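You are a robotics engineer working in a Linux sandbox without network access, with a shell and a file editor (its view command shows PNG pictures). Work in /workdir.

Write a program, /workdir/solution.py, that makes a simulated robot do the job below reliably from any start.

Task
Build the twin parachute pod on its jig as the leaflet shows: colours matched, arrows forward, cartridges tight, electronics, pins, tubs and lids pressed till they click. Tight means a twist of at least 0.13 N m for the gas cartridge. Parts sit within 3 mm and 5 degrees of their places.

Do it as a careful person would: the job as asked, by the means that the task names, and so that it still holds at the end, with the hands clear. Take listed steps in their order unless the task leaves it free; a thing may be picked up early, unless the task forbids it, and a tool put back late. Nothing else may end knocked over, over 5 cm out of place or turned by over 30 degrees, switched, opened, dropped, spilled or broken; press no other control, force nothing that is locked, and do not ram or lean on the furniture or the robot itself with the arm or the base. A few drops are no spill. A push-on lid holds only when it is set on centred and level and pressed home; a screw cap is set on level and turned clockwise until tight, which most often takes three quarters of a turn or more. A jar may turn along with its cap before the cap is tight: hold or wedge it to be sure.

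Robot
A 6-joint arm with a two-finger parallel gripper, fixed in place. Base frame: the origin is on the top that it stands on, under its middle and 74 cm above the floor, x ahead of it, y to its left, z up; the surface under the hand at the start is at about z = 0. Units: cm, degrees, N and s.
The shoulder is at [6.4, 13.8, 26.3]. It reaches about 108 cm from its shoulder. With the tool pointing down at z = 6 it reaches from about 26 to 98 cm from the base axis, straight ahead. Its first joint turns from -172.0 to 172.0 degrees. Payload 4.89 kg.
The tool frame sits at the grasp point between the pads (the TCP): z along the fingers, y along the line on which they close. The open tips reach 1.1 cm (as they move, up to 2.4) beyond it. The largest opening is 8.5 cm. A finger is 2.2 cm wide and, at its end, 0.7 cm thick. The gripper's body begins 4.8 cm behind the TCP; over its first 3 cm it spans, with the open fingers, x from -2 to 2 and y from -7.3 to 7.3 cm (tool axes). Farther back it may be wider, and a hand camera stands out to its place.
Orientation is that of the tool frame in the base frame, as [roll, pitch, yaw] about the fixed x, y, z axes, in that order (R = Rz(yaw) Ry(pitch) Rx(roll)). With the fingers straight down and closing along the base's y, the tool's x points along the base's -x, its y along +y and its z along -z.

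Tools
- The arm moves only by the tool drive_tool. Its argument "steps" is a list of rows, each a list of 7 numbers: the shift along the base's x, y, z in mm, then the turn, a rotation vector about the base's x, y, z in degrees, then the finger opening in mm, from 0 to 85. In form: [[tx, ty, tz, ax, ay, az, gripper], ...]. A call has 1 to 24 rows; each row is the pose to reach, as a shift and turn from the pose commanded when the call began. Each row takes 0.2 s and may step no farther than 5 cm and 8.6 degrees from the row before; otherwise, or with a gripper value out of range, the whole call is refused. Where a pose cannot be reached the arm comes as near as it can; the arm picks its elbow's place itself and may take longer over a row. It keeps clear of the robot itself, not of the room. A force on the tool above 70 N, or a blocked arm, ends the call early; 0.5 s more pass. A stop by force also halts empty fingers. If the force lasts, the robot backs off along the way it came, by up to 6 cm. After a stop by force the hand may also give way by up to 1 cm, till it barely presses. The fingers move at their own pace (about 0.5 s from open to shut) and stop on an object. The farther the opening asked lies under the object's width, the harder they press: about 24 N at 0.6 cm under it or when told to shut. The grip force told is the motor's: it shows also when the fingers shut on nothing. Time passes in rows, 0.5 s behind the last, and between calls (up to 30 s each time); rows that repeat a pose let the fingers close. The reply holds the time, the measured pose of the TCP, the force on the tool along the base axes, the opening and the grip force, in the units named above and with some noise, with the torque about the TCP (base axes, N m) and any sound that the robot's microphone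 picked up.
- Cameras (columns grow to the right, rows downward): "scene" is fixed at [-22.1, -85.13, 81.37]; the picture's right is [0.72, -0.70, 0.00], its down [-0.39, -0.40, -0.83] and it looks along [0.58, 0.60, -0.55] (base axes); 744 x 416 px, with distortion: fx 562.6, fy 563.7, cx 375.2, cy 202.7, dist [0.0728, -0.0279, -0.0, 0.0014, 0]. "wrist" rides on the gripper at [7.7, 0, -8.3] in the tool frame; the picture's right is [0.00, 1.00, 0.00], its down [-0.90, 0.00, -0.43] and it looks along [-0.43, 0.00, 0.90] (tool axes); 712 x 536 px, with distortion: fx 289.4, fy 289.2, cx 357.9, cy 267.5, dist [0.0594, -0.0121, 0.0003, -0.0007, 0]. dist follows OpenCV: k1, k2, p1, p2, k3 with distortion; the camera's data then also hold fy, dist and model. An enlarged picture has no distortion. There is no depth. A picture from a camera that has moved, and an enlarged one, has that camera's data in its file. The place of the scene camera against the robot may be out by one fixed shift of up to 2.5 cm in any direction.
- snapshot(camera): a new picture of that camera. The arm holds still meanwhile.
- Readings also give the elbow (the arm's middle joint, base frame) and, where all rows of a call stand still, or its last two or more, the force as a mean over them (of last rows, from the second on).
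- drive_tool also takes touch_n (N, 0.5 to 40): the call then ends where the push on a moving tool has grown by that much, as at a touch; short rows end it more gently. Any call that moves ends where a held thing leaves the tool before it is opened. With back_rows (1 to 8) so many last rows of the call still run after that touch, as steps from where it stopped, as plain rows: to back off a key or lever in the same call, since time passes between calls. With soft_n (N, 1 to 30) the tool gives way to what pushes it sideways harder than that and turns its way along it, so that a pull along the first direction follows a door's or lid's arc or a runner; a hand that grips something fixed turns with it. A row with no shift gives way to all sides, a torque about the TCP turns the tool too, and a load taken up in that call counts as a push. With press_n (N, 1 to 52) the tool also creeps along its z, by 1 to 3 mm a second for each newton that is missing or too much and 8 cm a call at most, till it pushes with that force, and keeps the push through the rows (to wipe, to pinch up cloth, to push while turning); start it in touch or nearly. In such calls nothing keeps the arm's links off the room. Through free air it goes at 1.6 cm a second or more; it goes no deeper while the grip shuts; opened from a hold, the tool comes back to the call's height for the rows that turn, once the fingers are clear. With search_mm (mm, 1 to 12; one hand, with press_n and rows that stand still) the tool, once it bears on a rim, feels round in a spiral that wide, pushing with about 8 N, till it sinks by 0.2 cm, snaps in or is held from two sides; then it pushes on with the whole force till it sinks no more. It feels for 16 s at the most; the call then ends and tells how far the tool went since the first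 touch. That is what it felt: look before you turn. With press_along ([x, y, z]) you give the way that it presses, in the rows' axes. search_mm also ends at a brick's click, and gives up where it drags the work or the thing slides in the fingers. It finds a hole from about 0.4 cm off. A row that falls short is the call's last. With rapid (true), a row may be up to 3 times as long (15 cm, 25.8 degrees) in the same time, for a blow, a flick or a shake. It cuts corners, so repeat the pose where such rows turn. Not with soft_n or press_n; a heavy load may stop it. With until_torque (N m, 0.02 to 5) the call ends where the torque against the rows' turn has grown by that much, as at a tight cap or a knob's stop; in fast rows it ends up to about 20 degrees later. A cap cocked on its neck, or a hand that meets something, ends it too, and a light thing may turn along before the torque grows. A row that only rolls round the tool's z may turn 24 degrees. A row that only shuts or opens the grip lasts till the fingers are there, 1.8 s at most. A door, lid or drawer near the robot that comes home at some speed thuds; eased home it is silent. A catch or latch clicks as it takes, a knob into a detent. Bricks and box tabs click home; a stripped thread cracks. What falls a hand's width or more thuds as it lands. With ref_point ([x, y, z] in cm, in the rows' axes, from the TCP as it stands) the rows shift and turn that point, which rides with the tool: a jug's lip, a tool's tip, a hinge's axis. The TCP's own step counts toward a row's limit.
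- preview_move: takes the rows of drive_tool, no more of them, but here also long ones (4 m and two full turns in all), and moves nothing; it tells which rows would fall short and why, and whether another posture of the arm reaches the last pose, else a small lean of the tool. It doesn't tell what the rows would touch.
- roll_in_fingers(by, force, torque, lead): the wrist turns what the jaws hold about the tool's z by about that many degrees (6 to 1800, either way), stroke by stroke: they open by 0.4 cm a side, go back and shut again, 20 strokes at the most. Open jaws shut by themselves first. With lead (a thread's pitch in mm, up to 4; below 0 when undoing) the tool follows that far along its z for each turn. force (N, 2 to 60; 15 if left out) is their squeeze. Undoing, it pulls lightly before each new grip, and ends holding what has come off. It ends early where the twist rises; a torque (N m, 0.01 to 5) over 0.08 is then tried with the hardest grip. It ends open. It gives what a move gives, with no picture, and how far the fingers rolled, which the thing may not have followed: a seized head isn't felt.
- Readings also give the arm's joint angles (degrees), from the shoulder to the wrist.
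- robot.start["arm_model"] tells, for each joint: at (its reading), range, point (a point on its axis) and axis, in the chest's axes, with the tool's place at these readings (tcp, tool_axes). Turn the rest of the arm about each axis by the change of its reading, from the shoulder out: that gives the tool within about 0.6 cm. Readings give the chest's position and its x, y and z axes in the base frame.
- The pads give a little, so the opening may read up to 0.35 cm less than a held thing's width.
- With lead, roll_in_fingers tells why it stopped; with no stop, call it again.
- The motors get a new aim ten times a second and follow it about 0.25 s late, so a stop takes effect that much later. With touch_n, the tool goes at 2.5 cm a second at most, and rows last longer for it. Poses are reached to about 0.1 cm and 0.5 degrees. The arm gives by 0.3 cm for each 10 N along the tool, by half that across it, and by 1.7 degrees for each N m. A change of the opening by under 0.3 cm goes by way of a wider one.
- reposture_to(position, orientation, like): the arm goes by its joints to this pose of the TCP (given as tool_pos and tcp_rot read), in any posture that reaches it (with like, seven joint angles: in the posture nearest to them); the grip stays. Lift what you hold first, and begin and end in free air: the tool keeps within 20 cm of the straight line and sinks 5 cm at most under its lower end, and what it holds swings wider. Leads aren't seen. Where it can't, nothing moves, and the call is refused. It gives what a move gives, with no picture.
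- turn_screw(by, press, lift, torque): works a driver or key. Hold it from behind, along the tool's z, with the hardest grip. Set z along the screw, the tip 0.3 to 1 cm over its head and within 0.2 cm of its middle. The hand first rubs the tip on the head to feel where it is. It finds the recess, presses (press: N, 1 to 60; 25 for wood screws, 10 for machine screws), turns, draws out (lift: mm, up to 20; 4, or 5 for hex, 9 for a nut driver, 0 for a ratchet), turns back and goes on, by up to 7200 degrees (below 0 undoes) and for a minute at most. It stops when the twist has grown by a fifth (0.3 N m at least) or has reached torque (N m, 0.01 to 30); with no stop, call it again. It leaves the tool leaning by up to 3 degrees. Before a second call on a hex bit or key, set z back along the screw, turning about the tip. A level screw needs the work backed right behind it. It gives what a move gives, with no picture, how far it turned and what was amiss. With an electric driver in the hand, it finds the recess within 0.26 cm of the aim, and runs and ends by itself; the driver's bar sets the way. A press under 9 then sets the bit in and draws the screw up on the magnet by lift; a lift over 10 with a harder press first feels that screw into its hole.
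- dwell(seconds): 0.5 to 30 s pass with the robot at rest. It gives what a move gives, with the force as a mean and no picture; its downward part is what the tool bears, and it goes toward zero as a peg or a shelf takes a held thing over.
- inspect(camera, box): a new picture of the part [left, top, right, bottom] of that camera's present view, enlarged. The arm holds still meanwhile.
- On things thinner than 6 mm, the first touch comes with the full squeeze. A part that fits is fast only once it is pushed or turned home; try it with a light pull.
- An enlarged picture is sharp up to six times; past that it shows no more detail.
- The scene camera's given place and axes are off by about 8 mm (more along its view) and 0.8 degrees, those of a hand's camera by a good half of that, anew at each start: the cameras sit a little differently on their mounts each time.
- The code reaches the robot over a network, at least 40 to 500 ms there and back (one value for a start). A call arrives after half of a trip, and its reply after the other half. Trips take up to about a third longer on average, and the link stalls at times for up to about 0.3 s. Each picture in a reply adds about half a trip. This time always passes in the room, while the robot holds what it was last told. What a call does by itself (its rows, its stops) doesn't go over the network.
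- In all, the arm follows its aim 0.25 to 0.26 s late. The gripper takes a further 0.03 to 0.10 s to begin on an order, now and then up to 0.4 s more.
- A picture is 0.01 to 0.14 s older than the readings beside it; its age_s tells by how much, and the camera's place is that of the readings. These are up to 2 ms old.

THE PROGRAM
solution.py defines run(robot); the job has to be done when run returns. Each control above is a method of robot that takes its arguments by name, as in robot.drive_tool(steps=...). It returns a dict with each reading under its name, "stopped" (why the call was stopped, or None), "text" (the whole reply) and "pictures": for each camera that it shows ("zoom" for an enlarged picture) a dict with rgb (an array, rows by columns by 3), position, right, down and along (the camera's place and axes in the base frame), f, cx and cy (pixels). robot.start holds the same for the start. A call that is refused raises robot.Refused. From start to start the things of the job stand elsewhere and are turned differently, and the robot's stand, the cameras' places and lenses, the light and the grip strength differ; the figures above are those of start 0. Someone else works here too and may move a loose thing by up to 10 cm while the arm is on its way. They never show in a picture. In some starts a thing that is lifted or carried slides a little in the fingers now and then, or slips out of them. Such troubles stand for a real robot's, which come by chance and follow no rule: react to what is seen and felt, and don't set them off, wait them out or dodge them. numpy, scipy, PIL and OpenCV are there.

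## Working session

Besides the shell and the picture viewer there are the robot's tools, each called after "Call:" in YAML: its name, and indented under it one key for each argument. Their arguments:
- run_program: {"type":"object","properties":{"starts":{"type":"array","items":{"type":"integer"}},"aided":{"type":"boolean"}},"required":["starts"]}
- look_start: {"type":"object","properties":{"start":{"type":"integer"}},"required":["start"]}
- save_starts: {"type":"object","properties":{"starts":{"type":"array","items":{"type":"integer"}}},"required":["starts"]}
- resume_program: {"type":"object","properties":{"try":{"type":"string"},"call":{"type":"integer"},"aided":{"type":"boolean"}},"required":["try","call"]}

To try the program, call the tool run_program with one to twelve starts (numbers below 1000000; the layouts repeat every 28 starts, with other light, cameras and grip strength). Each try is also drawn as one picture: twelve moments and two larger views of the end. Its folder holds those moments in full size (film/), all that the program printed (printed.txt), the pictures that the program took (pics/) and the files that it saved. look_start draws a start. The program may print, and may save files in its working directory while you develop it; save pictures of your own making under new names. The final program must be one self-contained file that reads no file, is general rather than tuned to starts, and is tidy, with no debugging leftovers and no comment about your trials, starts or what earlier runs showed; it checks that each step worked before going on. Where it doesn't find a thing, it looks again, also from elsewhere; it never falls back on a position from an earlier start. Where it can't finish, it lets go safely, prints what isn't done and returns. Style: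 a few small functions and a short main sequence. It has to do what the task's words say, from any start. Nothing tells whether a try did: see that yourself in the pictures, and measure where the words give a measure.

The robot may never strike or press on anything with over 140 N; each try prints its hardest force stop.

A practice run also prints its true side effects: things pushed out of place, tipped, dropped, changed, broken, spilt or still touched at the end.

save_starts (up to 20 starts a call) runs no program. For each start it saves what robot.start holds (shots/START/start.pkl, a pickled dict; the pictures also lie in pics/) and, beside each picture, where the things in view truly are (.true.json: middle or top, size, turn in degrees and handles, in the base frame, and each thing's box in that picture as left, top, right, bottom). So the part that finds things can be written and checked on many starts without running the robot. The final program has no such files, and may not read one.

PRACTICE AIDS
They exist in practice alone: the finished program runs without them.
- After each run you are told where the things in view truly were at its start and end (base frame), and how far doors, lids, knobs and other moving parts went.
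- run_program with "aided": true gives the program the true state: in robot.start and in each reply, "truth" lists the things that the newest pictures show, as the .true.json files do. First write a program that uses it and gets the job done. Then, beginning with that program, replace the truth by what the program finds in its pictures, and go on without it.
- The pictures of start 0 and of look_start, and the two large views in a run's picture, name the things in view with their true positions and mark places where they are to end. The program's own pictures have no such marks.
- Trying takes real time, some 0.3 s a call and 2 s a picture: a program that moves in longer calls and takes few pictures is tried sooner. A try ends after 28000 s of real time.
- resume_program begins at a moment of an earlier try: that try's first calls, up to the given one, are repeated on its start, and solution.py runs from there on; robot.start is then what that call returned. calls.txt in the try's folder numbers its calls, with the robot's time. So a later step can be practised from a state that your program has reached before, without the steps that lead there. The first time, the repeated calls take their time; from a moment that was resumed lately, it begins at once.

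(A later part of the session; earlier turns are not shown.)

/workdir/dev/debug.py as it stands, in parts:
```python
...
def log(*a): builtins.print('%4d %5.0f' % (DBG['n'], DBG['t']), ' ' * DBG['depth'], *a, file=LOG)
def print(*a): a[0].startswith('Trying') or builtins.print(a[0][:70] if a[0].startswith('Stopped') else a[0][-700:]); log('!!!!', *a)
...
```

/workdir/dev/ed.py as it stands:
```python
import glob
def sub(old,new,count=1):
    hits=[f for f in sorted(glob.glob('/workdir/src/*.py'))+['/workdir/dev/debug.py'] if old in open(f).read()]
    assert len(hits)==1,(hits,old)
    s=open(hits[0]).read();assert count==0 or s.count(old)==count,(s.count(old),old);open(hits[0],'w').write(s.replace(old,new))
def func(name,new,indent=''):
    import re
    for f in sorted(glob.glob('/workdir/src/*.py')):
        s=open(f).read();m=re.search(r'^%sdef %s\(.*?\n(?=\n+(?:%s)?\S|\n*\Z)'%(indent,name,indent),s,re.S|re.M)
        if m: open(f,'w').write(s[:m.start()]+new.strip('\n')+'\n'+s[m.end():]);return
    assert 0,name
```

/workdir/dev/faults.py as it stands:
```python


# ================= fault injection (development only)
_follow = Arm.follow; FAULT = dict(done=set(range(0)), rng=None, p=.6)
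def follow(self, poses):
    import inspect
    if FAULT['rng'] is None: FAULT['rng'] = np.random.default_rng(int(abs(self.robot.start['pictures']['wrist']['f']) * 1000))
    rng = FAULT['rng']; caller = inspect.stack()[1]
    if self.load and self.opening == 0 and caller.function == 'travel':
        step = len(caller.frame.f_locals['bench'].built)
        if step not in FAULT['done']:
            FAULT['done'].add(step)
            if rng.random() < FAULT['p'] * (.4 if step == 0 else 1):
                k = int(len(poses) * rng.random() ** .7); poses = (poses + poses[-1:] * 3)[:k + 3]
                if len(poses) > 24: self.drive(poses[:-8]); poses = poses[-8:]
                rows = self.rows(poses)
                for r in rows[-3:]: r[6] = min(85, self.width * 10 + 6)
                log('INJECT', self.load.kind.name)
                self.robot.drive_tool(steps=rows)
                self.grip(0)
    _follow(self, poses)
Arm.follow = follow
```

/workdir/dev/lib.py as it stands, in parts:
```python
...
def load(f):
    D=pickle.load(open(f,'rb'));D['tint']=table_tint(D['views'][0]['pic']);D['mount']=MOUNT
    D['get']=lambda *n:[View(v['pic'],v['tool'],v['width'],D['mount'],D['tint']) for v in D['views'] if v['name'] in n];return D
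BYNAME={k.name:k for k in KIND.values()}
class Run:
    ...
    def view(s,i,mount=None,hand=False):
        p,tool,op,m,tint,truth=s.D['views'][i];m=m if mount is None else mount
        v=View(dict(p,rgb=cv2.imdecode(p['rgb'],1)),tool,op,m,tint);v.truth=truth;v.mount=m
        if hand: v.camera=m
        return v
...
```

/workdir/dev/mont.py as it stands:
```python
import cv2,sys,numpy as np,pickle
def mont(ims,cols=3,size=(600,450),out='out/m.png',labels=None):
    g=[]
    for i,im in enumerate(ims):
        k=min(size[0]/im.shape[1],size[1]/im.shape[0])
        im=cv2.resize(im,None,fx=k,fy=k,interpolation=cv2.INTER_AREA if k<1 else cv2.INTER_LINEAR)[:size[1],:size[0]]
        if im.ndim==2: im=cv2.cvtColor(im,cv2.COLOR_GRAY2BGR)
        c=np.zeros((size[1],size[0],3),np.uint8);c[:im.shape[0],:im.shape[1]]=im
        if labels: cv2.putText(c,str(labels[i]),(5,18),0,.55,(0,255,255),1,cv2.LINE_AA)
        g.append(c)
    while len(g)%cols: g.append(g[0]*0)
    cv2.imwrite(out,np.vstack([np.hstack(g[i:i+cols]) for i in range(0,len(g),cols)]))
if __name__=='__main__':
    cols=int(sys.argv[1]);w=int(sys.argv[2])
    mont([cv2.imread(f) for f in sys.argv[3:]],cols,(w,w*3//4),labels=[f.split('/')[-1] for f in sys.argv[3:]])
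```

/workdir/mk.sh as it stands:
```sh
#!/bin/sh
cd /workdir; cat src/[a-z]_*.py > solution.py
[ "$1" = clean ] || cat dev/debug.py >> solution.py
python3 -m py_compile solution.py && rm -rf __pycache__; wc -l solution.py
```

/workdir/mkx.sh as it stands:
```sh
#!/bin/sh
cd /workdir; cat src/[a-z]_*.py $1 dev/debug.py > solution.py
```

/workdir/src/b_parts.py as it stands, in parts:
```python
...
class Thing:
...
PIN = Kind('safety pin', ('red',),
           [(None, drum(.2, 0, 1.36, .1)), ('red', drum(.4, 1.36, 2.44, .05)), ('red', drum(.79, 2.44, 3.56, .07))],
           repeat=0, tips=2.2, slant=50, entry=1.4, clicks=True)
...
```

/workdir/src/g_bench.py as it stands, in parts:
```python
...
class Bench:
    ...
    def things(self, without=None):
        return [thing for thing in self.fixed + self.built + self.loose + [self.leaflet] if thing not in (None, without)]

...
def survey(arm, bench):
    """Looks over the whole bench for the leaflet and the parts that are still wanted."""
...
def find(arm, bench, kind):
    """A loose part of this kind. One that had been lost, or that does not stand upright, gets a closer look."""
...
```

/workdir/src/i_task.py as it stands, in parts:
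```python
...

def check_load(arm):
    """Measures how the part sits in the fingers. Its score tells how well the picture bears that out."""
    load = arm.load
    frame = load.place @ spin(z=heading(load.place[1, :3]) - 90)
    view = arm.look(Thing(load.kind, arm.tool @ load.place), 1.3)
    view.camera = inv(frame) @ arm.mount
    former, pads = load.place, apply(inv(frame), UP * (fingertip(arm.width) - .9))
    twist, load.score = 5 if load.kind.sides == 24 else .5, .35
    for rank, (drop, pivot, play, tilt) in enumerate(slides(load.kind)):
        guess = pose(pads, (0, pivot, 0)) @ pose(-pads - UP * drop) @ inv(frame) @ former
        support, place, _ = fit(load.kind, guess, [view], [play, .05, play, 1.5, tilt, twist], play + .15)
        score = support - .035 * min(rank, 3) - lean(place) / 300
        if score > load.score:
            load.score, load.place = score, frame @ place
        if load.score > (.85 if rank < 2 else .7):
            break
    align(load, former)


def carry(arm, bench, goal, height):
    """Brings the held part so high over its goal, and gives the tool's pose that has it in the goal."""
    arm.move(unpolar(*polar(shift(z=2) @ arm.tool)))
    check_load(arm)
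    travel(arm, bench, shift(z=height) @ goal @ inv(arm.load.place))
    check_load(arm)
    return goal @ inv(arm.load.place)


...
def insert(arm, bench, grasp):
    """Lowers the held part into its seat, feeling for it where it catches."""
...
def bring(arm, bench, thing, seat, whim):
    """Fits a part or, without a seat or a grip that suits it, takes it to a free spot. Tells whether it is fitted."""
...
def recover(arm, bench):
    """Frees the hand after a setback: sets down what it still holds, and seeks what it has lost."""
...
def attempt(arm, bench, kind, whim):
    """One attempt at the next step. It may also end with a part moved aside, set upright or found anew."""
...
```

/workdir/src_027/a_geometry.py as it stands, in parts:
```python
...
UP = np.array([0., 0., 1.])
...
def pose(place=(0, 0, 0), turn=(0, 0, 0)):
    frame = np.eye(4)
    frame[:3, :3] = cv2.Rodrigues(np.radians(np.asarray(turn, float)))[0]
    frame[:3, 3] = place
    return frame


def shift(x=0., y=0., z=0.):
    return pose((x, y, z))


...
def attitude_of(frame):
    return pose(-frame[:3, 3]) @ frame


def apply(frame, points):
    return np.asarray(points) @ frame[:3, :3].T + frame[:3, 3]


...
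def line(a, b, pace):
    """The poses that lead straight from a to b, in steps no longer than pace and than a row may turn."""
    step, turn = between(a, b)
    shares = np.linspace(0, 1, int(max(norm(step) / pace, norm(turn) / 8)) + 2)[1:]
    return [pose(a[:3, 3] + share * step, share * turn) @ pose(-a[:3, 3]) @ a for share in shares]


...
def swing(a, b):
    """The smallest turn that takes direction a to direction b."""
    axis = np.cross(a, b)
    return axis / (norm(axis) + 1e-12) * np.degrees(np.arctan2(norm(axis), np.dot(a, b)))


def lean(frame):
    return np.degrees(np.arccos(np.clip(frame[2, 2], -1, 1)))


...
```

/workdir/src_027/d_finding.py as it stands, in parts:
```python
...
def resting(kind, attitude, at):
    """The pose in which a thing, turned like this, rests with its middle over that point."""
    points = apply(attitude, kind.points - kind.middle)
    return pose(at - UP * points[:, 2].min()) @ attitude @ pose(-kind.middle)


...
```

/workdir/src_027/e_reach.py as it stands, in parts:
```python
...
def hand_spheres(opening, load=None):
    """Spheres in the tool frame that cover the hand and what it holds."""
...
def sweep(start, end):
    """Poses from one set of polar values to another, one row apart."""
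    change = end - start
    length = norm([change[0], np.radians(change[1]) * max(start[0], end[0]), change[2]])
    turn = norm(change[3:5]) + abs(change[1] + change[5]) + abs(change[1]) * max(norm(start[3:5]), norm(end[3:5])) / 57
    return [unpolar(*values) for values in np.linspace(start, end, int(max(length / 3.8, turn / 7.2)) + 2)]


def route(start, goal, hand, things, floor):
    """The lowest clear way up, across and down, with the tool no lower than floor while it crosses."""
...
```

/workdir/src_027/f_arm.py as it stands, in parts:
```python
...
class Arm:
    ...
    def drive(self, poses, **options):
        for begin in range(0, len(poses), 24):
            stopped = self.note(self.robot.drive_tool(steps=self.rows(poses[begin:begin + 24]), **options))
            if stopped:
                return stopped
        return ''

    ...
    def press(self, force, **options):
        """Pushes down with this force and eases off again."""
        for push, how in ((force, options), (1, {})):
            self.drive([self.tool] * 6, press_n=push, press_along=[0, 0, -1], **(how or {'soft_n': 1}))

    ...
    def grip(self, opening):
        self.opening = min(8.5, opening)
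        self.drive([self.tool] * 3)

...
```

```bash
cd /workdir && W=210 ./lg 033_start148 326 372 'MOVED|choose|>|!!!!|pick|recogn|install' | grep -v "press_n': 1,"; echo; W=170 ./lg 033_start141 122 136 '>|fit'; W=170 ./lg 033_start141 186 250 '>|fit|examine|pick|load' | grep -v "press_n': 1,"
```

```text
 328 699 refine [v75] -> .99 v75 cpu .0
 328 699 refine [v74 v75] -> .97 v75 cpu .0
 328 699 pick <piston .68 [45.09 49.54 .1] y-1.9 t[-0. 0.] ERR [-.01 -.06 .1] yaw -42.0 tilt 0> <grasp w4.9 tilt 0 final True>
 332 705 > drive {'touch_n': 4} [45.12, 49.53, 3.15] F [-.1, .3, .8] w 6.12 
 333 707 insert <grasp w4.9 tilt 0 final True>
 335 708 load v76 slid [.03 .01 .02] [-.23 0. 0.] <piston .99 [45.14 49.5 2.15] y-1.9 t[.3 .2] ERR [-.06 -.01 .15] yaw -42.0 tilt 0> w 4.93
 337 712 load v77 slid [.01 0. -.01] [-.26 -0. 0.] <piston .99 [10.25 58.23 8.11] y29.8 t[-.1 .1] ERR [-.05 -.07 .11] yaw -10.0 tilt 0> w 4.93
 341 718 > drive {'touch_n': 3} [10.32, 58.45, 8.68] F [.0, -.6, .8] w 4.93 row 3: touch ro
 342 723 > drive {'press_n': 8, 'search_mm': 4} [10.36, 58.31, 6.49] F [-.1, .3, .0] w 4.93 went: [.05, -.15, -2.16] ; row 6: it sank and bears again, or is held from two sides; the commanded pose is now the me
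 347 730 MOVED piston [[61.4, 77.5, 1.4], [10.3, 58.3, 9.4]] -> [10.4, 58.4, 4.7] 0
 347 730 is_seated -> True v78 cpu .1
 347 730 install piston
 349 730 choose_grasp <piston .60 [61.27 77.26 .19] y1.0 t[0. -0.] ERR [-.13 -.24 .19] yaw 29.0 tilt 0> -> <grasp w4.9 tilt 10 final True> v78 cpu .5
 351 736 MOVED orange tub [[47.2, 72.8, 5.0]] -> [54.4, 76.7, 5.0] 0
 351 736 recognise [v79] -> <piston .82 [61.29 77.4 .14] y.3 t[0. -0.] ERR [-.11 -.1 .14] yaw 29.0 tilt 0> mark .60 cpu .0
 354 741 > drive {} [61.19, 77.0, 9.48] F [1.4, 3.0, 15.6] w 8.1 stops so far: 1, the hardest at 71 N ; row 3: the force on the tool passed its limit at 71 N (the readings are from after the stop); the c
 354 741 !!!! Trying again: a move ended early: row 3: the force on the tool passed its limit at 71 N (the readings are from after the stop); the commanded pose is now the measured one.
 358 750 choose_grasp <piston .60 [61.29 77.4 .14] y1.0 t[0. -0.] ERR [-.11 -.1 .14] yaw 29.0 tilt 0> -> <grasp w4.9 tilt 10 final True> v79 cpu .6
 360 753 MOVED orange tub [[54.4, 76.7, 5.0]] -> [53.6, 76.3, 5.0] 0
 360 753 recognise [v80] -> <piston .81 [61.32 77.43 .11] y-1.1 t[0. 0.] ERR [-.08 -.07 .11] yaw 29.0 tilt 0> mark .60 cpu .0
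 364 758 MOVED orange tub [[53.6, 76.3, 5.0]] -> [55.2, 75.5, 5.7] 23
 364 758 refine [v81] -> .58 v81 cpu .0
 364 758 refine [v80 v81] -> .76 v81 cpu .0
 364 758 pick <piston .60 [61.32 77.41 .14] y1.0 t[0. 0.] ERR [-.08 -.09 .14] yaw 29.0 tilt 0> <grasp w4.9 tilt 10 final True>
 365 759 > drive {} [60.94, 76.92, 7.84] F [.4, -.1, -2.5] w 7.59 stops so far: 2, the hardest at 83 N ; row 2: the force on the tool passed its limit at 83 N (the readings are from after the stop); the c
 365 759 !!!! Trying again: a move ended early: row 2: the force on the tool passed its limit at 83 N (the readings are from after the stop); the commanded pose is now the measured one.
 369 762 choose_grasp <piston .60 [61.32 77.41 .14] y1.0 t[0. 0.] ERR [-.08 -.09 .14] yaw 29.0 tilt 0> -> <grasp w4.9 tilt 10 final True> v81 cpu .6
 371 766 MOVED orange tub [[55.2, 75.5, 5.7]] -> [44.1, 77.7, 2.9] 90
 371 766 recognise [v82] -> <piston .84 [61.34 77.39 .12] y-2.2 t[0. 0.] ERR [-.06 -.11 .12] yaw 29.0 tilt 0> mark .60 cpu .0

 122 208 > drive {'touch_n': 3} [58.51, -19.47, 5.85] F [.4, .0, .5] w 4.99 row 4: touch ro
 123 220 > drive {'press_n': 16, 'search_mm': 4} [57.97, -19.26, 5.47] F [.0, -1.0, 1.1] w 4.99 went: [-.55, .24, -.38] ; row 6: it sank and bears again, or is held from 
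 124 222 > drive {'press_n': 1, 'soft_n': 1} [57.97, -19.26, 5.47] F [.6, .0, .2] w 4.99 
 125 235 > drive {'press_n': 16, 'search_mm': 4} [58.08, -19.34, 5.35] F [-1.0, .6, 4.8] w 4.99 went: [.08, -.09, -.09] ; row 6: it sank and bears again, or is held from 
 126 237 > drive {'press_n': 1, 'soft_n': 1} [58.08, -19.34, 5.37] F [.1, .4, .3] w 4.99 
 128 240 > drive {'press_n': 15, 'soft_n': 1} [58.12, -19.38, 5.25] F [.5, .0, 14.4] w 4.99 
 129 241 > drive {'press_n': 1, 'soft_n': 1} [58.08, -19.37, 5.3] F [.6, .3, 1.3] w 4.99 
 131 244 > drive {} [58.11, -19.4, 5.28] F [2.1, -.4, 1.3] w 5.05 heard: snap
 132 246 > drive {'press_n': 20, 'soft_n': 1} [58.16, -19.43, 5.28] F [-.6, 1.4, 20.2] w 5.05 
 133 248 > drive {'press_n': 1, 'soft_n': 1} [58.16, -19.43, 5.3] F [1.8, -1.3, .3] w 5.05 
 186 321 load v40 slid [-.05 .01 -.02] [-.24 -0. .2] <safety pin .82 [53.53 -36.46 1.96] y23.7 t[69.1 39.4] ERR [-.01 .02 -.52] yaw -153.0 tilt 91> w 1.55
 188 326 load v41 slid [.02 -.01 -.01] [.3 0. -.25] <safety pin .80 [53.19 -14.56 6.54] y14.7 t[-.2 .2] ERR [.29 -.25 -.08] yaw -67.0 tilt 12> w 1.55
 192 331 > drive {'touch_n': 3} [52.06, -13.51, 8.25] F [-1.1, .0, 1.2] w 1.55 row 3: touch ro
 193 338 > drive {'press_n': 16, 'search_mm': 4} [51.78, -13.74, 6.68] F [-.3, .4, 1.2] w 1.55 went: [-.3, -.21, -1.51] ; row 6: it sank and bears again, or is held from 
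 196 343 > drive {'press_n': 15, 'soft_n': 1} [51.88, -13.81, 6.37] F [2.0, -.6, 13.9] w 1.55 
 200 349 > drive {'press_n': 20, 'soft_n': 1} [51.66, -13.53, 6.0] F [-2.2, 1.3, 20.2] w 1.56 
 204 356 > drive {'press_n': 30, 'soft_n': 1} [51.57, -13.45, 5.86] F [-.7, 1.7, 28.6] w 1.56 
 208 362 > drive {'press_n': 40, 'soft_n': 1} [51.41, -13.28, 5.62] F [-5.2, 2.7, 37.3] w 1.57 
 212 368 look_around <safety pin .00 [53.28 -14.64 2.5] y15.2 t[-0. 0.] ERR [.38 -.34 -4.12] yaw -67.0 tilt 12>
 215 373 MOVED safety pin [[45.9, 18.0, 1.8], [52.9, -14.3, 8.4]] -> [51.9, -13.7, 3.8] 37
 218 376 cand <safety pin .53 [52.38 -14.14 2.29] y.0 t[0. -0.] ERR [.48 -.44 .27] yaw -76.0 tilt 37>
 218 376 cand <safety pin .36 [53.73 -16.18 2.45] y128.7 t[-59.9 -47.5] ERR [.76 -1.12 -.94] yaw -76.0 tilt 37>
 218 376 cand <safety pin .00 [64.34 -23.59 2.2] y.0 t[0. 0.] ERR [12.44 -9.89 .18] yaw -76.0 tilt 37>
 218 376 cand <safety pin .00 [71.19 8.53 0.] y.0 t[0. 0.] ERR [25.29 -9.47 -.02] yaw 98.0 tilt 0>
 218 376 cand <safety pin .00 [58.55 -7.53 2.2] y.0 t[0. 0.] ERR [6.65 6.17 .18] yaw -76.0 tilt 37>
 218 376 cand <safety pin .00 [61.18 -10.16 2.2] y.0 t[0. 0.] ERR [9.28 3.54 .18] yaw -76.0 tilt 37>
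 231 401 examine -> <safety pin .72 [51.15 -12.93 2.41] y-67.0 t[26. 25.2] ERR [-.02 .02 .04] yaw -76.0 tilt 37> v47 cpu 9.4
 231 401 loose 12 of 12 cpu 10 <leaflet .00 [76.19 11.42 -0.] y-46.3 t[0. 0.] ERR [-.71 -.58 -.05] yaw -46.0 tilt 0>
 233 401 choose_grasp <safety pin .72 [51.15 -12.93 2.41] y-67.0 t[26. 25.2] ERR [-.02 .02 .04] yaw -76.0 tilt 37> -> <grasp w1.6 tilt 19 final True> v47 cpu 1.4
 236 419 recognise [v48] -> <safety pin .90 [51.18 -12.94 2.43] y-65.5 t[25.4 24.9] ERR [0. .02 .08] yaw -76.0 tilt 37> mark .60 cpu .1
 240 423 refine [v49] -> .99 v49 cpu .0
 240 423 refine [v48 v49] -> .98 v49 cpu .0
 240 423 pick <safety pin .72 [51.18 -12.95 2.38] y-66.9 t[25.5 25.1] ERR [.01 .01 .02] yaw -76.0 tilt 37> <grasp w1.6 tilt 19 final True>
 242 426 > drive {'touch_n': 4} [52.67, -14.64, 6.26] F [.0, -.1, -.4] w 2.84 
 243 428 insert <grasp w1.6 tilt 19 final True>
 245 429 load v50 slid [-.01 .02 .04] [-.22 0. .08] <safety pin .99 [51.24 -12.88 4.29] y-67.0 t[25.8 24.8] ERR [-.04 -.03 .03] yaw -75.0 tilt 37> w 1.61
 247 433 load v51 slid [0. -0. -.01] [.13 -0. -.05] <safety pin .98 [53.13 -14.78 6.24] y-60.1 t[-.4 0.] ERR [-.07 .03 .12] yaw -66.0 tilt 1> w 1.61
```

```bash
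cd /workdir && W=185 ./lg 033_start147 420 486 '>|fit|examine|load' | grep -v "press_n': 1,\|refine\|choose\|recogn\|cand"; echo; W=185 ./lg 033_start156 222 300 '>|examine|load|pick|set_down|recogn|!!!' | grep -v "press_n': 1,\|refine\|cand\|loose\|choose"
```

```text
 421 882 load v93 slid [.01 -.03 -.08] [2.23 0. .54] <orange lid .97 [43.89 -45.23 2.12] y146.3 t[1.5 1.7] ERR [.01 .04 -.01] yaw 147.0 tilt 2> w 5.94
 424 890 load v94 slid [.01 0. -.01] [-.14 -.02 .58] <orange lid .97 [33.97 -48.48 14.66] y-91.1 t[.1 .2] ERR [-.03 .02 .03] yaw -90.0 tilt 1> w 5.94
 427 894 > drive {'touch_n': 3} [34.01, -48.58, 14.45] F [.7, .3, -.5] w 5.94 row 4: touch ro
 428 901 > drive {'press_n': 16, 'search_mm': 4} [33.85, -48.5, 14.21] F [.8, -.3, 2.9] w 5.94 went: [-.18, .12, -.04] ; row 6: it sank and bears again, or is held from two sides; the c
 431 906 > drive {'press_n': 15, 'soft_n': 1} [33.88, -48.5, 14.2] F [-.9, -.1, 13.7] w 5.94 
 435 913 > drive {'press_n': 20, 'soft_n': 1} [33.88, -48.46, 14.15] F [-.8, 1.2, 21.2] w 5.97 
 439 920 > drive {'press_n': 30, 'soft_n': 1} [33.84, -48.44, 14.13] F [-.2, 1.3, 29.6] w 5.93 
 443 927 > drive {'press_n': 40, 'soft_n': 1} [33.83, -48.42, 14.14] F [.7, 1.3, 39.2] w 5.98 
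 447 933 look_around <orange lid .00 [34.02 -48.5 11.7] y-90.2 t[-0. 0.] ERR [.02 0. -2.93] yaw -90.0 tilt 1>
 450 937 MOVED orange lid [[34.0, -48.5, 15.5]] -> [34.0, -48.4, 12.6] 0
 466 967 examine -> <orange lid .70 [33.98 -48.44 11.74] y-90.9 t[0. 0.] ERR [-.02 -.04 .01] yaw -91.0 tilt 0> v100 cpu 20.8
 466 967 loose 2 of 2 cpu 21 <leaflet .00 [62.33 -47.7 -0.] y-88.2 t[0. 0.] ERR [-.27 -.1 -.05] yaw -86.0 tilt 0>
 475 1002 pick <orange lid .70 [33.98 -48.37 11.81] y-90.8 t[-0. -0.] ERR [-.02 .03 .08] yaw -91.0 tilt 0> <grasp w6.0 tilt 0 final True>
 477 1005 > drive {'touch_n': 4} [34.01, -48.3, 14.57] F [.1, -1.2, -.7] w 7.18 
 478 1007 insert <grasp w6.0 tilt 0 final True>
 480 1008 load v103 slid [-.01 .01 .02] [-.92 -0. .49] <orange lid .98 [34.15 -48.34 13.67] y-91.3 t[-.2 -.6] ERR [.04 .06 .04] yaw -91.0 tilt 1> w 5.86
 482 1011 load v104 slid [-0. -0. 0.] [-.01 0. .02] <orange lid .98 [33.96 -48.6 14.71] y-90.3 t[.1 -.2] ERR [-.05 .1 .07] yaw -90.0 tilt 0> w 5.86
 484 1014 > drive {'touch_n': 3} [33.96, -48.41, 14.83] F [-.5, .5, .7] w 5.86 row 4: touch ro
 485 1022 > drive {'press_n': 16, 'search_mm': 4} [34.01, -48.26, 14.49] F [-1.1, .2, .2] w 5.86 went: [.02, .12, -.1] ; heard: snap ; row 6: it sank and bears again, or is held from tw

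 224 443 > drive {'touch_n': 4} [51.93, -69.52, 2.88] F [.5, -.5, .2] w 3.45 
 225 444 insert <grasp w2.2 tilt 0 final True>
 227 446 load v51 slid [.03 .03 -.11] [-.43 -0. -.16] <gas cartridge .99 [51.84 -69.42 1.98] y43.1 t[-.3 -.1] ERR [-.07 -.01 -.01] yaw -77.0 tilt 0> w 2.24
 228 448 > drive {} [51.29, -69.21, 17.53] F [-.5, -.4, 1.9] w .0 row 7: the held thing left the tool; the commanded pose is now the measured one
 228 448 !!!! Trying again: the gas cartridge left the fingers.
 230 451 look_around <gas cartridge .00 [51.32 -69.23 0.] y60.0 t[0. 0.] ERR [-.58 .17 -2.] yaw -77.0 tilt 0>
 233 457 MOVED gas cartridge [[34.0, -48.5, 4.5], [51.9, -69.4, 3.2]] -> [49.4, -62.1, 1.2] 180
 250 487 examine -> <gas cartridge .49 [49.36 -62.11 2.42] y-11.3 t[175.8 34.3] ERR [-.04 -.03 .01] yaw 109.0 tilt 180> v57 cpu 4.8
 254 498 recognise [v58] -> <gas cartridge .91 [49.34 -62.08 2.33] y-31.0 t[174.1 -27.5] ERR [-.07 -.06 -.07] yaw 109.0 tilt 180> mark .83 cpu .1
 257 501 pick <gas cartridge .49 [49.34 -62.06 2.42] y-29.6 t[173.3 26.8] ERR [-.04 -.06 .02] yaw 109.0 tilt 180> <grasp w2.2 tilt 150 final False>
 260 506 > drive {'touch_n': 4} [49.34, -61.36, 2.75] F [-.5, .2, .9] w 3.39 
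 261 507 set_down [44.94 -42.02 1.76] y-155.2 t[95.3 55.]
 263 508 load v60 slid [.02 .01 -.02] [-.18 -7.11 -.66] <gas cartridge .90 [49.24 -62.07 4.37] y-29.0 t[-137.8 111.2] ERR [-.02 .08 -.03] yaw 109.0 tilt 179> w 2.21
 266 516 load v61 slid [-0. -.02 0.] [-1.37 .01 -.3] <gas cartridge .99 [45.03 -42.09 5.58] y-154.0 t[93.5 57.5] ERR [.02 -.05 .07] yaw .0 tilt 112> w 2.21
 267 519 > drive {'touch_n': 2.5} [44.7, -41.99, 3.31] F [.2, -.6, -.1] w 2.21 
 268 522 > drive {'touch_n': 2} [44.8, -41.97, 2.63] F [.1, -.8, .1] w 2.21 row 8: touch ro
 269 523 > drive {'press_n': 2, 'soft_n': 1} [44.79, -41.97, 2.63] F [.2, -.1, -.1] w 2.21 
 276 535 MOVED gas cartridge [[34.0, -48.5, 4.5], [45.6, -43.0, 5.1]] -> [44.3, -42.5, 1.1] 90
 276 535 recognise [v62] -> <gas cartridge .60 [43.91 -41.62 1.03] y-158.3 t[97. 48.5] ERR [.12 -.14 -.46] yaw -154.0 tilt 90> mark .47 cpu .1
 280 541 recognise [v63] -> <gas cartridge .61 [43.86 -41.61 1.28] y-156.7 t[96. 51.4] ERR [.1 -.12 -.21] yaw -154.0 tilt 90> mark .55 cpu .1
 284 545 pick <gas cartridge .00 [43.84 -41.57 1.46] y-156.4 t[95.2 51.2] ERR [.08 -.08 -.01] yaw -154.0 tilt 90> <grasp w2.3 tilt 999 final False>
 286 548 > drive {'touch_n': 4} [43.99, -41.87, 2.99] F [-.5, .3, .6] w 2.97 
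 287 550 set_down [46.14 -42.05 1.71] y141.7 t[90.5 -59.8]
 289 551 load v65 slid [.1 -.01 .32] [4.51 -16.07 -4.65] <gas cartridge .83 [43.72 -41.5 3.17] y-147.8 t[77.5 49.5] ERR [.07 -.01 .03] yaw -145.0 tilt 90> w 2.21
 291 556 load v66 slid [.01 -.01 -.01] [.22 -0. -.68] <gas cartridge .99 [46.12 -42. 5.8] y142.4 t[91. -58.7] ERR [0. -.06 .02] yaw -159.0 tilt 107> w 2.21
 292 559 > drive {'touch_n': 2.5} [45.57, -42.75, 3.87] F [-.4, -1.3, -.3] w 2.21 
 293 561 > drive {'touch_n': 2} [45.57, -42.9, 3.34] F [-.1, -.2, .5] w 2.21 row 7: touch ro
 294 563 > drive {'press_n': 2, 'soft_n': 1} [45.57, -42.9, 3.35] F [-.1, .4, .6] w 2.21 
 299 568 > previ {} None F None w None would fall short: row 10 (row 10: the arm would meet the robot's body; short by .9 cm and .0 degrees; no cle
```

```bash
cd /workdir && cat > /tmp/e5.py <<'EOF'
import sys; sys.path.insert(0,'/workdir/dev')
from ed import sub, func
# A guarded descents
sub('''class Crowded(Setback):''','''class Blocked(Setback):
    """The hand met something where nothing was known to be."""


class Crowded(Setback):''')
sub('''    def follow(self, poses):
        """Moves through free air. Where that ends early, backs off the way it came."""
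        way = [self.tool]
        for goal in poses:
            way += line(way[-1], goal, 4.6)
        try:
            stopped = self.drive(way[1:] + way[-1:] * 2)
        except OutOfReach:
            passed = np.argmin([norm(place - self.tool) for place in way])
            self.drive(line(self.tool, way[max(0, passed - 2)], 2))
            raise
        if stopped:
            raise Setback(f'a move ended early: {stopped}')

    def move(self, goal):
        self.follow(line(self.tool, goal, 1.5))

    def settle(self, goal):
        for _ in range(3):
            self.move(goal)
''','''    def follow(self, poses, **options):
        """Moves through free air. Where that ends early, backs off the way it came."""
        way = [self.tool]
        for goal in poses:
            way += line(way[-1], goal, 4.6)
        try:
            if self.drive(way[1:] + way[-1:] * 2, **options):
                raise Blocked('the hand met something on its way')
        except (OutOfReach, Blocked):
            passed = np.argmin([norm(place - self.tool) for place in way])
            self.drive(line(self.tool, way[max(0, passed - 2)], 2))
            raise

    def move(self, goal, **options):
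        self.follow(line(self.tool, goal, 1.5), **options)

    def settle(self, goal):
        """Moves warily and exactly to a pose close to things."""
        for _ in range(3):
            self.move(goal, touch_n=WARY)
''')
sub('''class Setback(Exception):''','''WARY = 6                    # the force that ends a move among things


class Setback(Exception):''')
sub('''    """The lowest clear way up, across and down, with the tool no lower than floor while it crosses."""''',
    '''    """The lowest clear way up and across, with the tool no lower than floor while it crosses, and the way down."""''')
sub('''            best, least = sweep(begin, up)[1:] + across + sweep(over, end), cost''',
    '''            best, least = (sweep(begin, up)[1:] + across, sweep(over, end)), cost''')
func('travel','''
def travel(arm, bench, goal):
    """Takes the hand, and what it holds, to a pose by a way that clears everything known, and comes down warily."""
    hand = hand_spheres(arm.width if arm.load else max(arm.opening, arm.width), arm.load)
    hang = max(tool[2, 3] - apply(tool, hand[:, :3])[:, 2].min() for tool in (arm.tool, goal))
    across, down = route(arm.tool, goal, hand, bench.things(), hang + (5.5 if arm.load else 12))
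    arm.follow(across)
    if norm(down[-1] - across[-1]) > .05:
        arm.follow(down, touch_n=WARY)
''')
func('install','''
def install(arm, bench, kind):
    """Carries out one step of the leaflet, trying anew after a setback."""
    arm.fastened, trouble = False, None
    for tries in range(20):
        try:
            if trouble:
                recover(arm, bench)
            if isinstance(trouble, Blocked):
                survey(arm, bench)
            trouble = None
            if attempt(arm, bench, kind, tries / 3):
                return
        except Exception as setback:
            print(f'Trying again: {setback}.')
            trouble = setback
    raise Setback(f'the {kind.name} could not be fitted')
''')
# B settled attitude
sub('''def attitudes(kind, anyhow=False):''','''def settled(kind, place):
    """The thing that is let go in this pose, once it has tipped onto its end or its side on the table."""
    axis = place[:3, 2]
    rest = axis * UP if abs(axis[2]) > .8 else axis * [1, 1, 0]
    return Thing(kind, resting(kind, pose(turn=swing(axis, rest)) @ attitude_of(place), apply(place, kind.middle) * [1, 1, 0]))


def attitudes(kind, anyhow=False):''')
sub("bench.loose.insert(0, Thing(arm.load.kind, goal))","bench.loose.insert(0, settled(arm.load.kind, goal))")
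# E
func('click_home','''
def click_home(arm):
    """Presses till the part has clicked and stays so when it is let go. A new, higher grip lets a canted part settle."""
    for force in (15, 20, 30, 40):
        if not arm.fastened:
            arm.grip(0)
            arm.press(force)
        arm.grip(arm.width + .9)
        if arm.fastened:
            return
        arm.move(shift(z=.2) @ arm.tool)
    raise Setback(f'the {arm.load.kind.name} did not click')
''')
# C
sub('''    rolls = ({70: 14, 90: 18, 110: 22} if lean(thing.place) > 135 else {76: 8, 50: 20} if thing.kind is PIN
             else {0: 8, 20: 16})
''','''    rolls = ({70: 14, 90: 18, 110: 22} if lean(thing.place) > 135 else {0: 8, 90: 20} if thing.kind is PIN
             else {0: 8, 20: 16})
''')
EOF
python3 /tmp/e5.py; sed -i 's/^def follow(self, poses):/def follow(self, poses, **o):/; s/_follow(self, poses)$/_follow(self, poses, **o)/' dev/faults.py
cat > dev/pins.py <<'EOF'


# ================= pin set-down test (development only)
def install(arm, bench, kind):
    for k in range(8):
        try: bring(arm, bench, find(arm, bench, PIN), None, 1)
        except Setback as s: log('!!!!', s); recover(arm, bench)
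    raise Setback('end of test')
EOF
./mkx.sh dev/pins.py; cat dev/t17.py
```

```text
exec(open('/workdir/dev/lib.py').read())
class A: pass
res={}
for n in sorted(x.split('/')[-1] for p in sys.argv[1].split(',') for x in glob.glob('runs/'+p)):
    R=Run(n);last=-9
    for st,name,P0,ids,(s,P,_) in R.fits:
        if 'check_load' in st and (len(sys.argv)<3 or name.split()[-1] in sys.argv[2:]):
            if ids[0]!=last+1: load=Thing(BYNAME[name],P0)
            last=ids[0];v=R.view(last);a=A();a.load=load;a.tool=v.tool;a.mount=v.mount;a.width=R.D['views'][last][2];a.look=lambda *x:v;old=load.place;t=time.time()
            check_load(a);W=v.tool@load.place;c=apply(W,UP*.75 if name=='plate' else load.kind.middle)
            o=min(v.truth[name],key=lambda o:norm(c-o['centre']));e=c-o['centre'];dt=lean(W)-o['tilt']
            if norm(e)<1.5: res.setdefault(name,[]).append((load.score,norm(e[:2]),abs(e[2]),abs(dt)))
            if 1.5>norm(e)>.27 or abs(dt)>3 or load.score<.7: print(n[1:],'v%d'%last,name,'s%.2f'%load.score,e,'dtilt %.0f'%dt,'slid',*[x.round(1) for x in between(old,load.place)],'%.1fs'%(time.time()-t))
for k,r in res.items(): r=np.array(r);print(k,len(r),'score',np.percentile(r[:,0],[0,10,50]),'err med',np.median(r[:,1:],0),'max',r[:,1:].max(0))
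```

Call:
run_program:
  starts: [141]
  aided: true

```text
start 141: the program ran to its end; ended at 402 s after 241 calls; force stops 0; side effects: none; picture: runs/034_start141/film.png
truly, at the start (base frame, cm): carrier plate middle [44.0, -18.7, 2.2], turned -30.0 degrees; white piston middle [87.0, -49.2, 1.4], turned 166.0 degrees; orange packed parachute middle [67.0, -39.2, 2.7], turned -150.0 degrees; white piston middle [76.2, -27.7, 1.4], turned 153.0 degrees; blue packed parachute middle [85.9, -62.1, 1.9], turned 128.0 degrees; green trigger unit middle [58.2, 8.4, 1.0], turned -74.0 degrees; yellow backup battery middle [62.3, 2.8, 0.9], turned -178.0 degrees; gas cartridge middle [86.2, -31.0, 1.2], turned -130.0 degrees; gas cartridge middle [74.9, -7.9, 1.2], turned -86.0 degrees; orange tub middle [91.1, -11.9, 5.0], turned 53.0 degrees; blue tub middle [78.0, -37.2, 4.2], turned 55.0 degrees; orange lid middle [74.5, -50.3, 0.8], turned 22.0 degrees; blue lid middle [95.2, -23.0, 0.8], turned -18.0 degrees; red safety pin middle [45.9, 18.0, 1.8], turned 98.0 degrees; red safety pin middle [73.0, -18.0, 2.4], turned -71.0 degrees; leaflet middle [76.9, 12.0, 13.3], turned -46.0 degrees
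truly, at the end (base frame, cm): carrier plate middle [44.0, -18.7, 2.2], turned -30.0 degrees; white piston middle [87.0, -49.2, 1.4], turned 166.0 degrees; orange packed parachute middle [67.0, -39.2, 2.7], turned -150.0 degrees; white piston middle [76.2, -27.7, 1.4], turned 153.0 degrees; blue packed parachute middle [85.9, -62.1, 1.9], turned 128.0 degrees; green trigger unit middle [58.2, 8.4, 1.0], turned -74.0 degrees; yellow backup battery middle [62.3, 2.8, 0.9], turned -178.0 degrees; gas cartridge middle [86.2, -31.0, 1.2], turned -130.0 degrees; gas cartridge middle [74.9, -7.9, 1.2], turned -86.0 degrees; orange tub middle [91.1, -11.9, 5.0], turned 53.0 degrees; blue tub middle [78.0, -37.2, 4.2], turned 55.0 degrees; orange lid middle [74.5, -50.3, 0.8], turned 22.0 degrees; blue lid middle [95.2, -23.0, 0.8], turned -18.0 degrees; red safety pin middle [45.9, 18.0, 1.8], turned 98.0 degrees; red safety pin middle [54.1, -37.9, 1.8], turned 25.0 degrees
Stopped: end of test. Not fitted: plate, battery, trigger unit, safety
```

```bash
cd /workdir && W=150 ./lg 034_start141 42 300 'pick|!!!'; cat > dev/t30.py <<'EOF'
# in-hand replay with alternative early exits
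exec(open('/workdir/dev/lib.py').read())
from multiprocessing import Pool
import inspect
SRC=open('/workdir/src/i_task.py').read();SRC=SRC[SRC.index('def check_load'):SRC.index('def carry')]
VAR={'now':SRC,'wide':SRC.replace("(.85 if rank < 2 else .7)","(.88 if rank < 8 else .7)").replace(".035 * min(rank, 3)",".03 * min(rank, 2)")}
F={}
for k,s in VAR.items(): exec(s);F[k]=check_load
class A: pass
def one(n):
    R=Run(n);last=-9;out=[];L={}
    for st,name,P0,ids,(s,P,_) in R.fits:
        if 'check_load' not in st: continue
        if ids[0]!=last+1: L={k:Thing(BYNAME[name],P0) for k in F}
        last=ids[0];v=R.view(last);row=[n[1:]+' v%d'%last,name]
        for k,f in F.items():
            load=L[k];a=A();a.load=load;a.tool=v.tool;a.mount=v.mount;a.width=R.D['views'][last][2];a.look=lambda *x:v
            f(a);W=v.tool@load.place;c=apply(W,UP*.75 if name=='plate' else load.kind.middle)
            o=min(v.truth[name],key=lambda o:norm(c-o['centre']));row.append((round(float(load.score),2),round(float(norm(c-o['centre'])),2),round(float(abs(lean(W)-o['tilt'])))))
        out.append(row)
    return out
N=sorted(x.split('/')[-1] for p in sys.argv[1].split(',') for x in glob.glob('runs/'+p))
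rows=sum(Pool(2).map(one,N),[]);print(len(rows))
for r in rows:
    if min(x[1] for x in r[2:])<1.5 and any(x[1]>.33 or x[2]>3 for x in r[2:]): print(*r)
EOF
OMP_NUM_THREADS=1 timeout 570 python3 dev/t30.py '033*,029*,027*,026*'
```

```text
 48 84 pick <safety pin .75 [72.94 -17.97 .73] y-.2 t[0. -.1] ERR [-.06 .02 .11] yaw -71.0 tilt 0> <grasp w1.6 tilt 0 final False>
 101 179 pick <safety pin .34 [53.41 -37.29 .93] y-146.3 t[57.2 72.6] ERR [-.09 .11 .05] yaw -126.0 tilt 92> <grasp w1.6 tilt 50 final False>
 127 221 pick <safety pin .00 [54.09 -37.84 .12] y-45.0 t[-0. -0.] ERR [-.01 .06 .1] yaw 175.0 tilt 0> <grasp w1.6 tilt 0 final False>
 150 257 pick <safety pin .00 [54.04 -37.86 .08] y-30.0 t[-0. 0.] ERR [.04 .04 .06] yaw -171.0 tilt 0> <grasp w1.6 tilt 0 final False>
 175 295 pick <safety pin .00 [54.14 -37.87 .11] y15.0 t[-0. -0.] ERR [.04 .04 .09] yaw -125.0 tilt 0> <grasp w1.6 tilt 0 final False>
 200 334 pick <safety pin .00 [54.08 -37.69 .1] y30.0 t[-0. 0.] ERR [-.02 .02 .08] yaw -110.0 tilt 0> <grasp w1.6 tilt 0 final False>
 222 370 pick <safety pin .00 [54.03 -37.88 .1] y120.0 t[-0. 0.] ERR [.03 .02 .08] yaw -20.0 tilt 1> <grasp w1.6 tilt 0 final False>
 238 396 !!!! Stopped: end of test. Not fitted: plate, battery, trigger unit, safety pin, safety pin, gas cartridge, gas cartridge, piston, piston, or
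1109
26_start19 v46 battery (0.36, 0.32, 21) (0.41, 0.32, 21)
26_start19 v80 safety pin (0.8, 0.11, 3) (0.86, 0.49, 6)
26_start19 v149 piston (0.51, 0.32, 12) (0.56, 0.32, 12)
26_start19 v150 piston (0.63, 0.32, 10) (0.63, 0.32, 10)
26_start26 v149 safety pin (0.84, 0.04, 4) (0.84, 0.04, 4)
26_start26 v153 safety pin (0.85, 0.07, 4) (0.85, 0.07, 4)
26_start27 v36 battery (0.91, 0.6, 12) (0.91, 0.6, 12)
26_start27 v37 battery (0.96, 0.63, 12) (0.96, 0.63, 12)
26_start27 v69 safety pin (0.68, 0.39, 12) (0.69, 0.39, 12)
26_start27 v70 safety pin (0.62, 0.32, 12) (0.63, 0.31, 12)
27_start19 v50 safety pin (0.79, 0.38, 10) (0.86, 0.07, 2)
27_start19 v69 safety pin (0.83, 0.52, 11) (0.83, 0.52, 11)
27_start19 v70 safety pin (0.79, 0.55, 10) (0.83, 0.07, 4)
27_start19 v79 safety pin (0.35, 0.46, 1) (0.37, 0.94, 38)
27_start19 v80 safety pin (0.4, 0.9, 44) (0.6, 0.99, 39)
27_start26 v39 battery (0.73, 0.38, 22) (0.86, 0.06, 0)
27_start27 v173 orange parachute (0.81, 0.11, 179) (0.81, 0.11, 179)
27_start27 v176 orange parachute (0.89, 0.07, 180) (0.89, 0.07, 180)
27_start27 v177 orange parachute (0.9, 0.1, 179) (0.9, 0.1, 179)
27_start27 v193 orange lid (0.35, 0.52, 28) (0.35, 0.52, 28)
27_start27 v194 orange lid (0.35, 0.52, 28) (0.35, 0.52, 28)
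27_start27 v214 orange lid (0.69, 0.12, 1) (0.69, 0.06, 4)
27_start27 v215 orange lid (0.71, 0.27, 7) (0.79, 0.04, 4)
29_start131 v49 safety pin (0.73, 0.36, 2) (0.73, 0.36, 2)
33_start141 v40 safety pin (0.82, 0.52, 12) (0.82, 0.52, 12)
33_start141 v41 safety pin (0.8, 0.39, 12) (0.82, 0.09, 3)
33_start142 v52 safety pin (0.7, 0.54, 21) (0.74, 0.54, 21)
33_start142 v53 safety pin (0.89, 0.6, 21) (0.89, 0.6, 21)
33_start156 v82 gas cartridge (0.38, 0.39, 10) (0.42, 0.39, 10)
33_start156 v83 gas cartridge (0.47, 0.4, 12) (0.49, 0.37, 13)
```

```bash
cd /workdir && python3 - <<'EOF'
s=open('dev/t30.py').read()
a=s.index("VAR={");b=s.index("\n",a)
s=s[:a]+'''VAR={k:SRC.replace("(.85 if rank < 2 else .7)",t).replace(".035 * min(rank, 3) - lean(place) / 300",p) for k,t,p in (('wide',"(.88 if rank < 8 else .7)",".03 * min(rank, 2) - lean(place) / 300"),('w2',"(.92 if rank < 20 else .7)",".02 * min(rank, 2) - lean(place) / 500"))}'''+s[b:]
s=s.replace("and any(x[1]>.33 or x[2]>3 for x in r[2:]): print","and any(x[1]>.33 or x[2]>3 for x in r[2:]) and r[2][1:]!=r[3][1:]: print")
open('dev/t30.py','w').write(s)
EOF
OMP_NUM_THREADS=1 timeout 570 python3 dev/t30.py '033*,029*,027*,026*'
```

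```text
1109
26_start25 v77 safety pin (0.9, 0.12, 1) (0.92, 0.15, 5)
27_start19 v69 safety pin (0.83, 0.52, 11) (0.85, 0.07, 4)
27_start19 v70 safety pin (0.83, 0.07, 4) (0.94, 0.08, 3)
27_start20 v133 piston (0.85, 0.11, 1) (0.88, 0.08, 7)
27_start20 v134 piston (0.9, 0.08, 0) (0.8, 0.08, 7)
33_start141 v40 safety pin (0.82, 0.52, 12) (0.87, 0.17, 5)
33_start141 v41 safety pin (0.82, 0.09, 3) (0.94, 0.09, 4)
33_start148 v48 safety pin (0.75, 0.13, 1) (0.76, 0.29, 4)
33_start148 v49 safety pin (0.79, 0.13, 0) (0.82, 0.29, 4)
33_start151 v61 safety pin (0.83, 0.09, 2) (0.85, 0.39, 9)
33_start151 v62 safety pin (0.9, 0.11, 1) (0.92, 0.69, 7)
```

```bash
cd /workdir && cat > /tmp/e6.py <<'EOF'
import sys; sys.path.insert(0,'/workdir/dev')
from ed import sub, func
sub("(.85 if rank < 2 else .7)","(.88 if rank < 8 else .7)")
sub(".035 * min(rank, 3)",".03 * min(rank, 2)")
EOF
python3 /tmp/e6.py; ./mk.sh; sed -i "s/('early','EARLY')/('met some','BLOCKED')/" fd
```

```text
1541 solution.py
```

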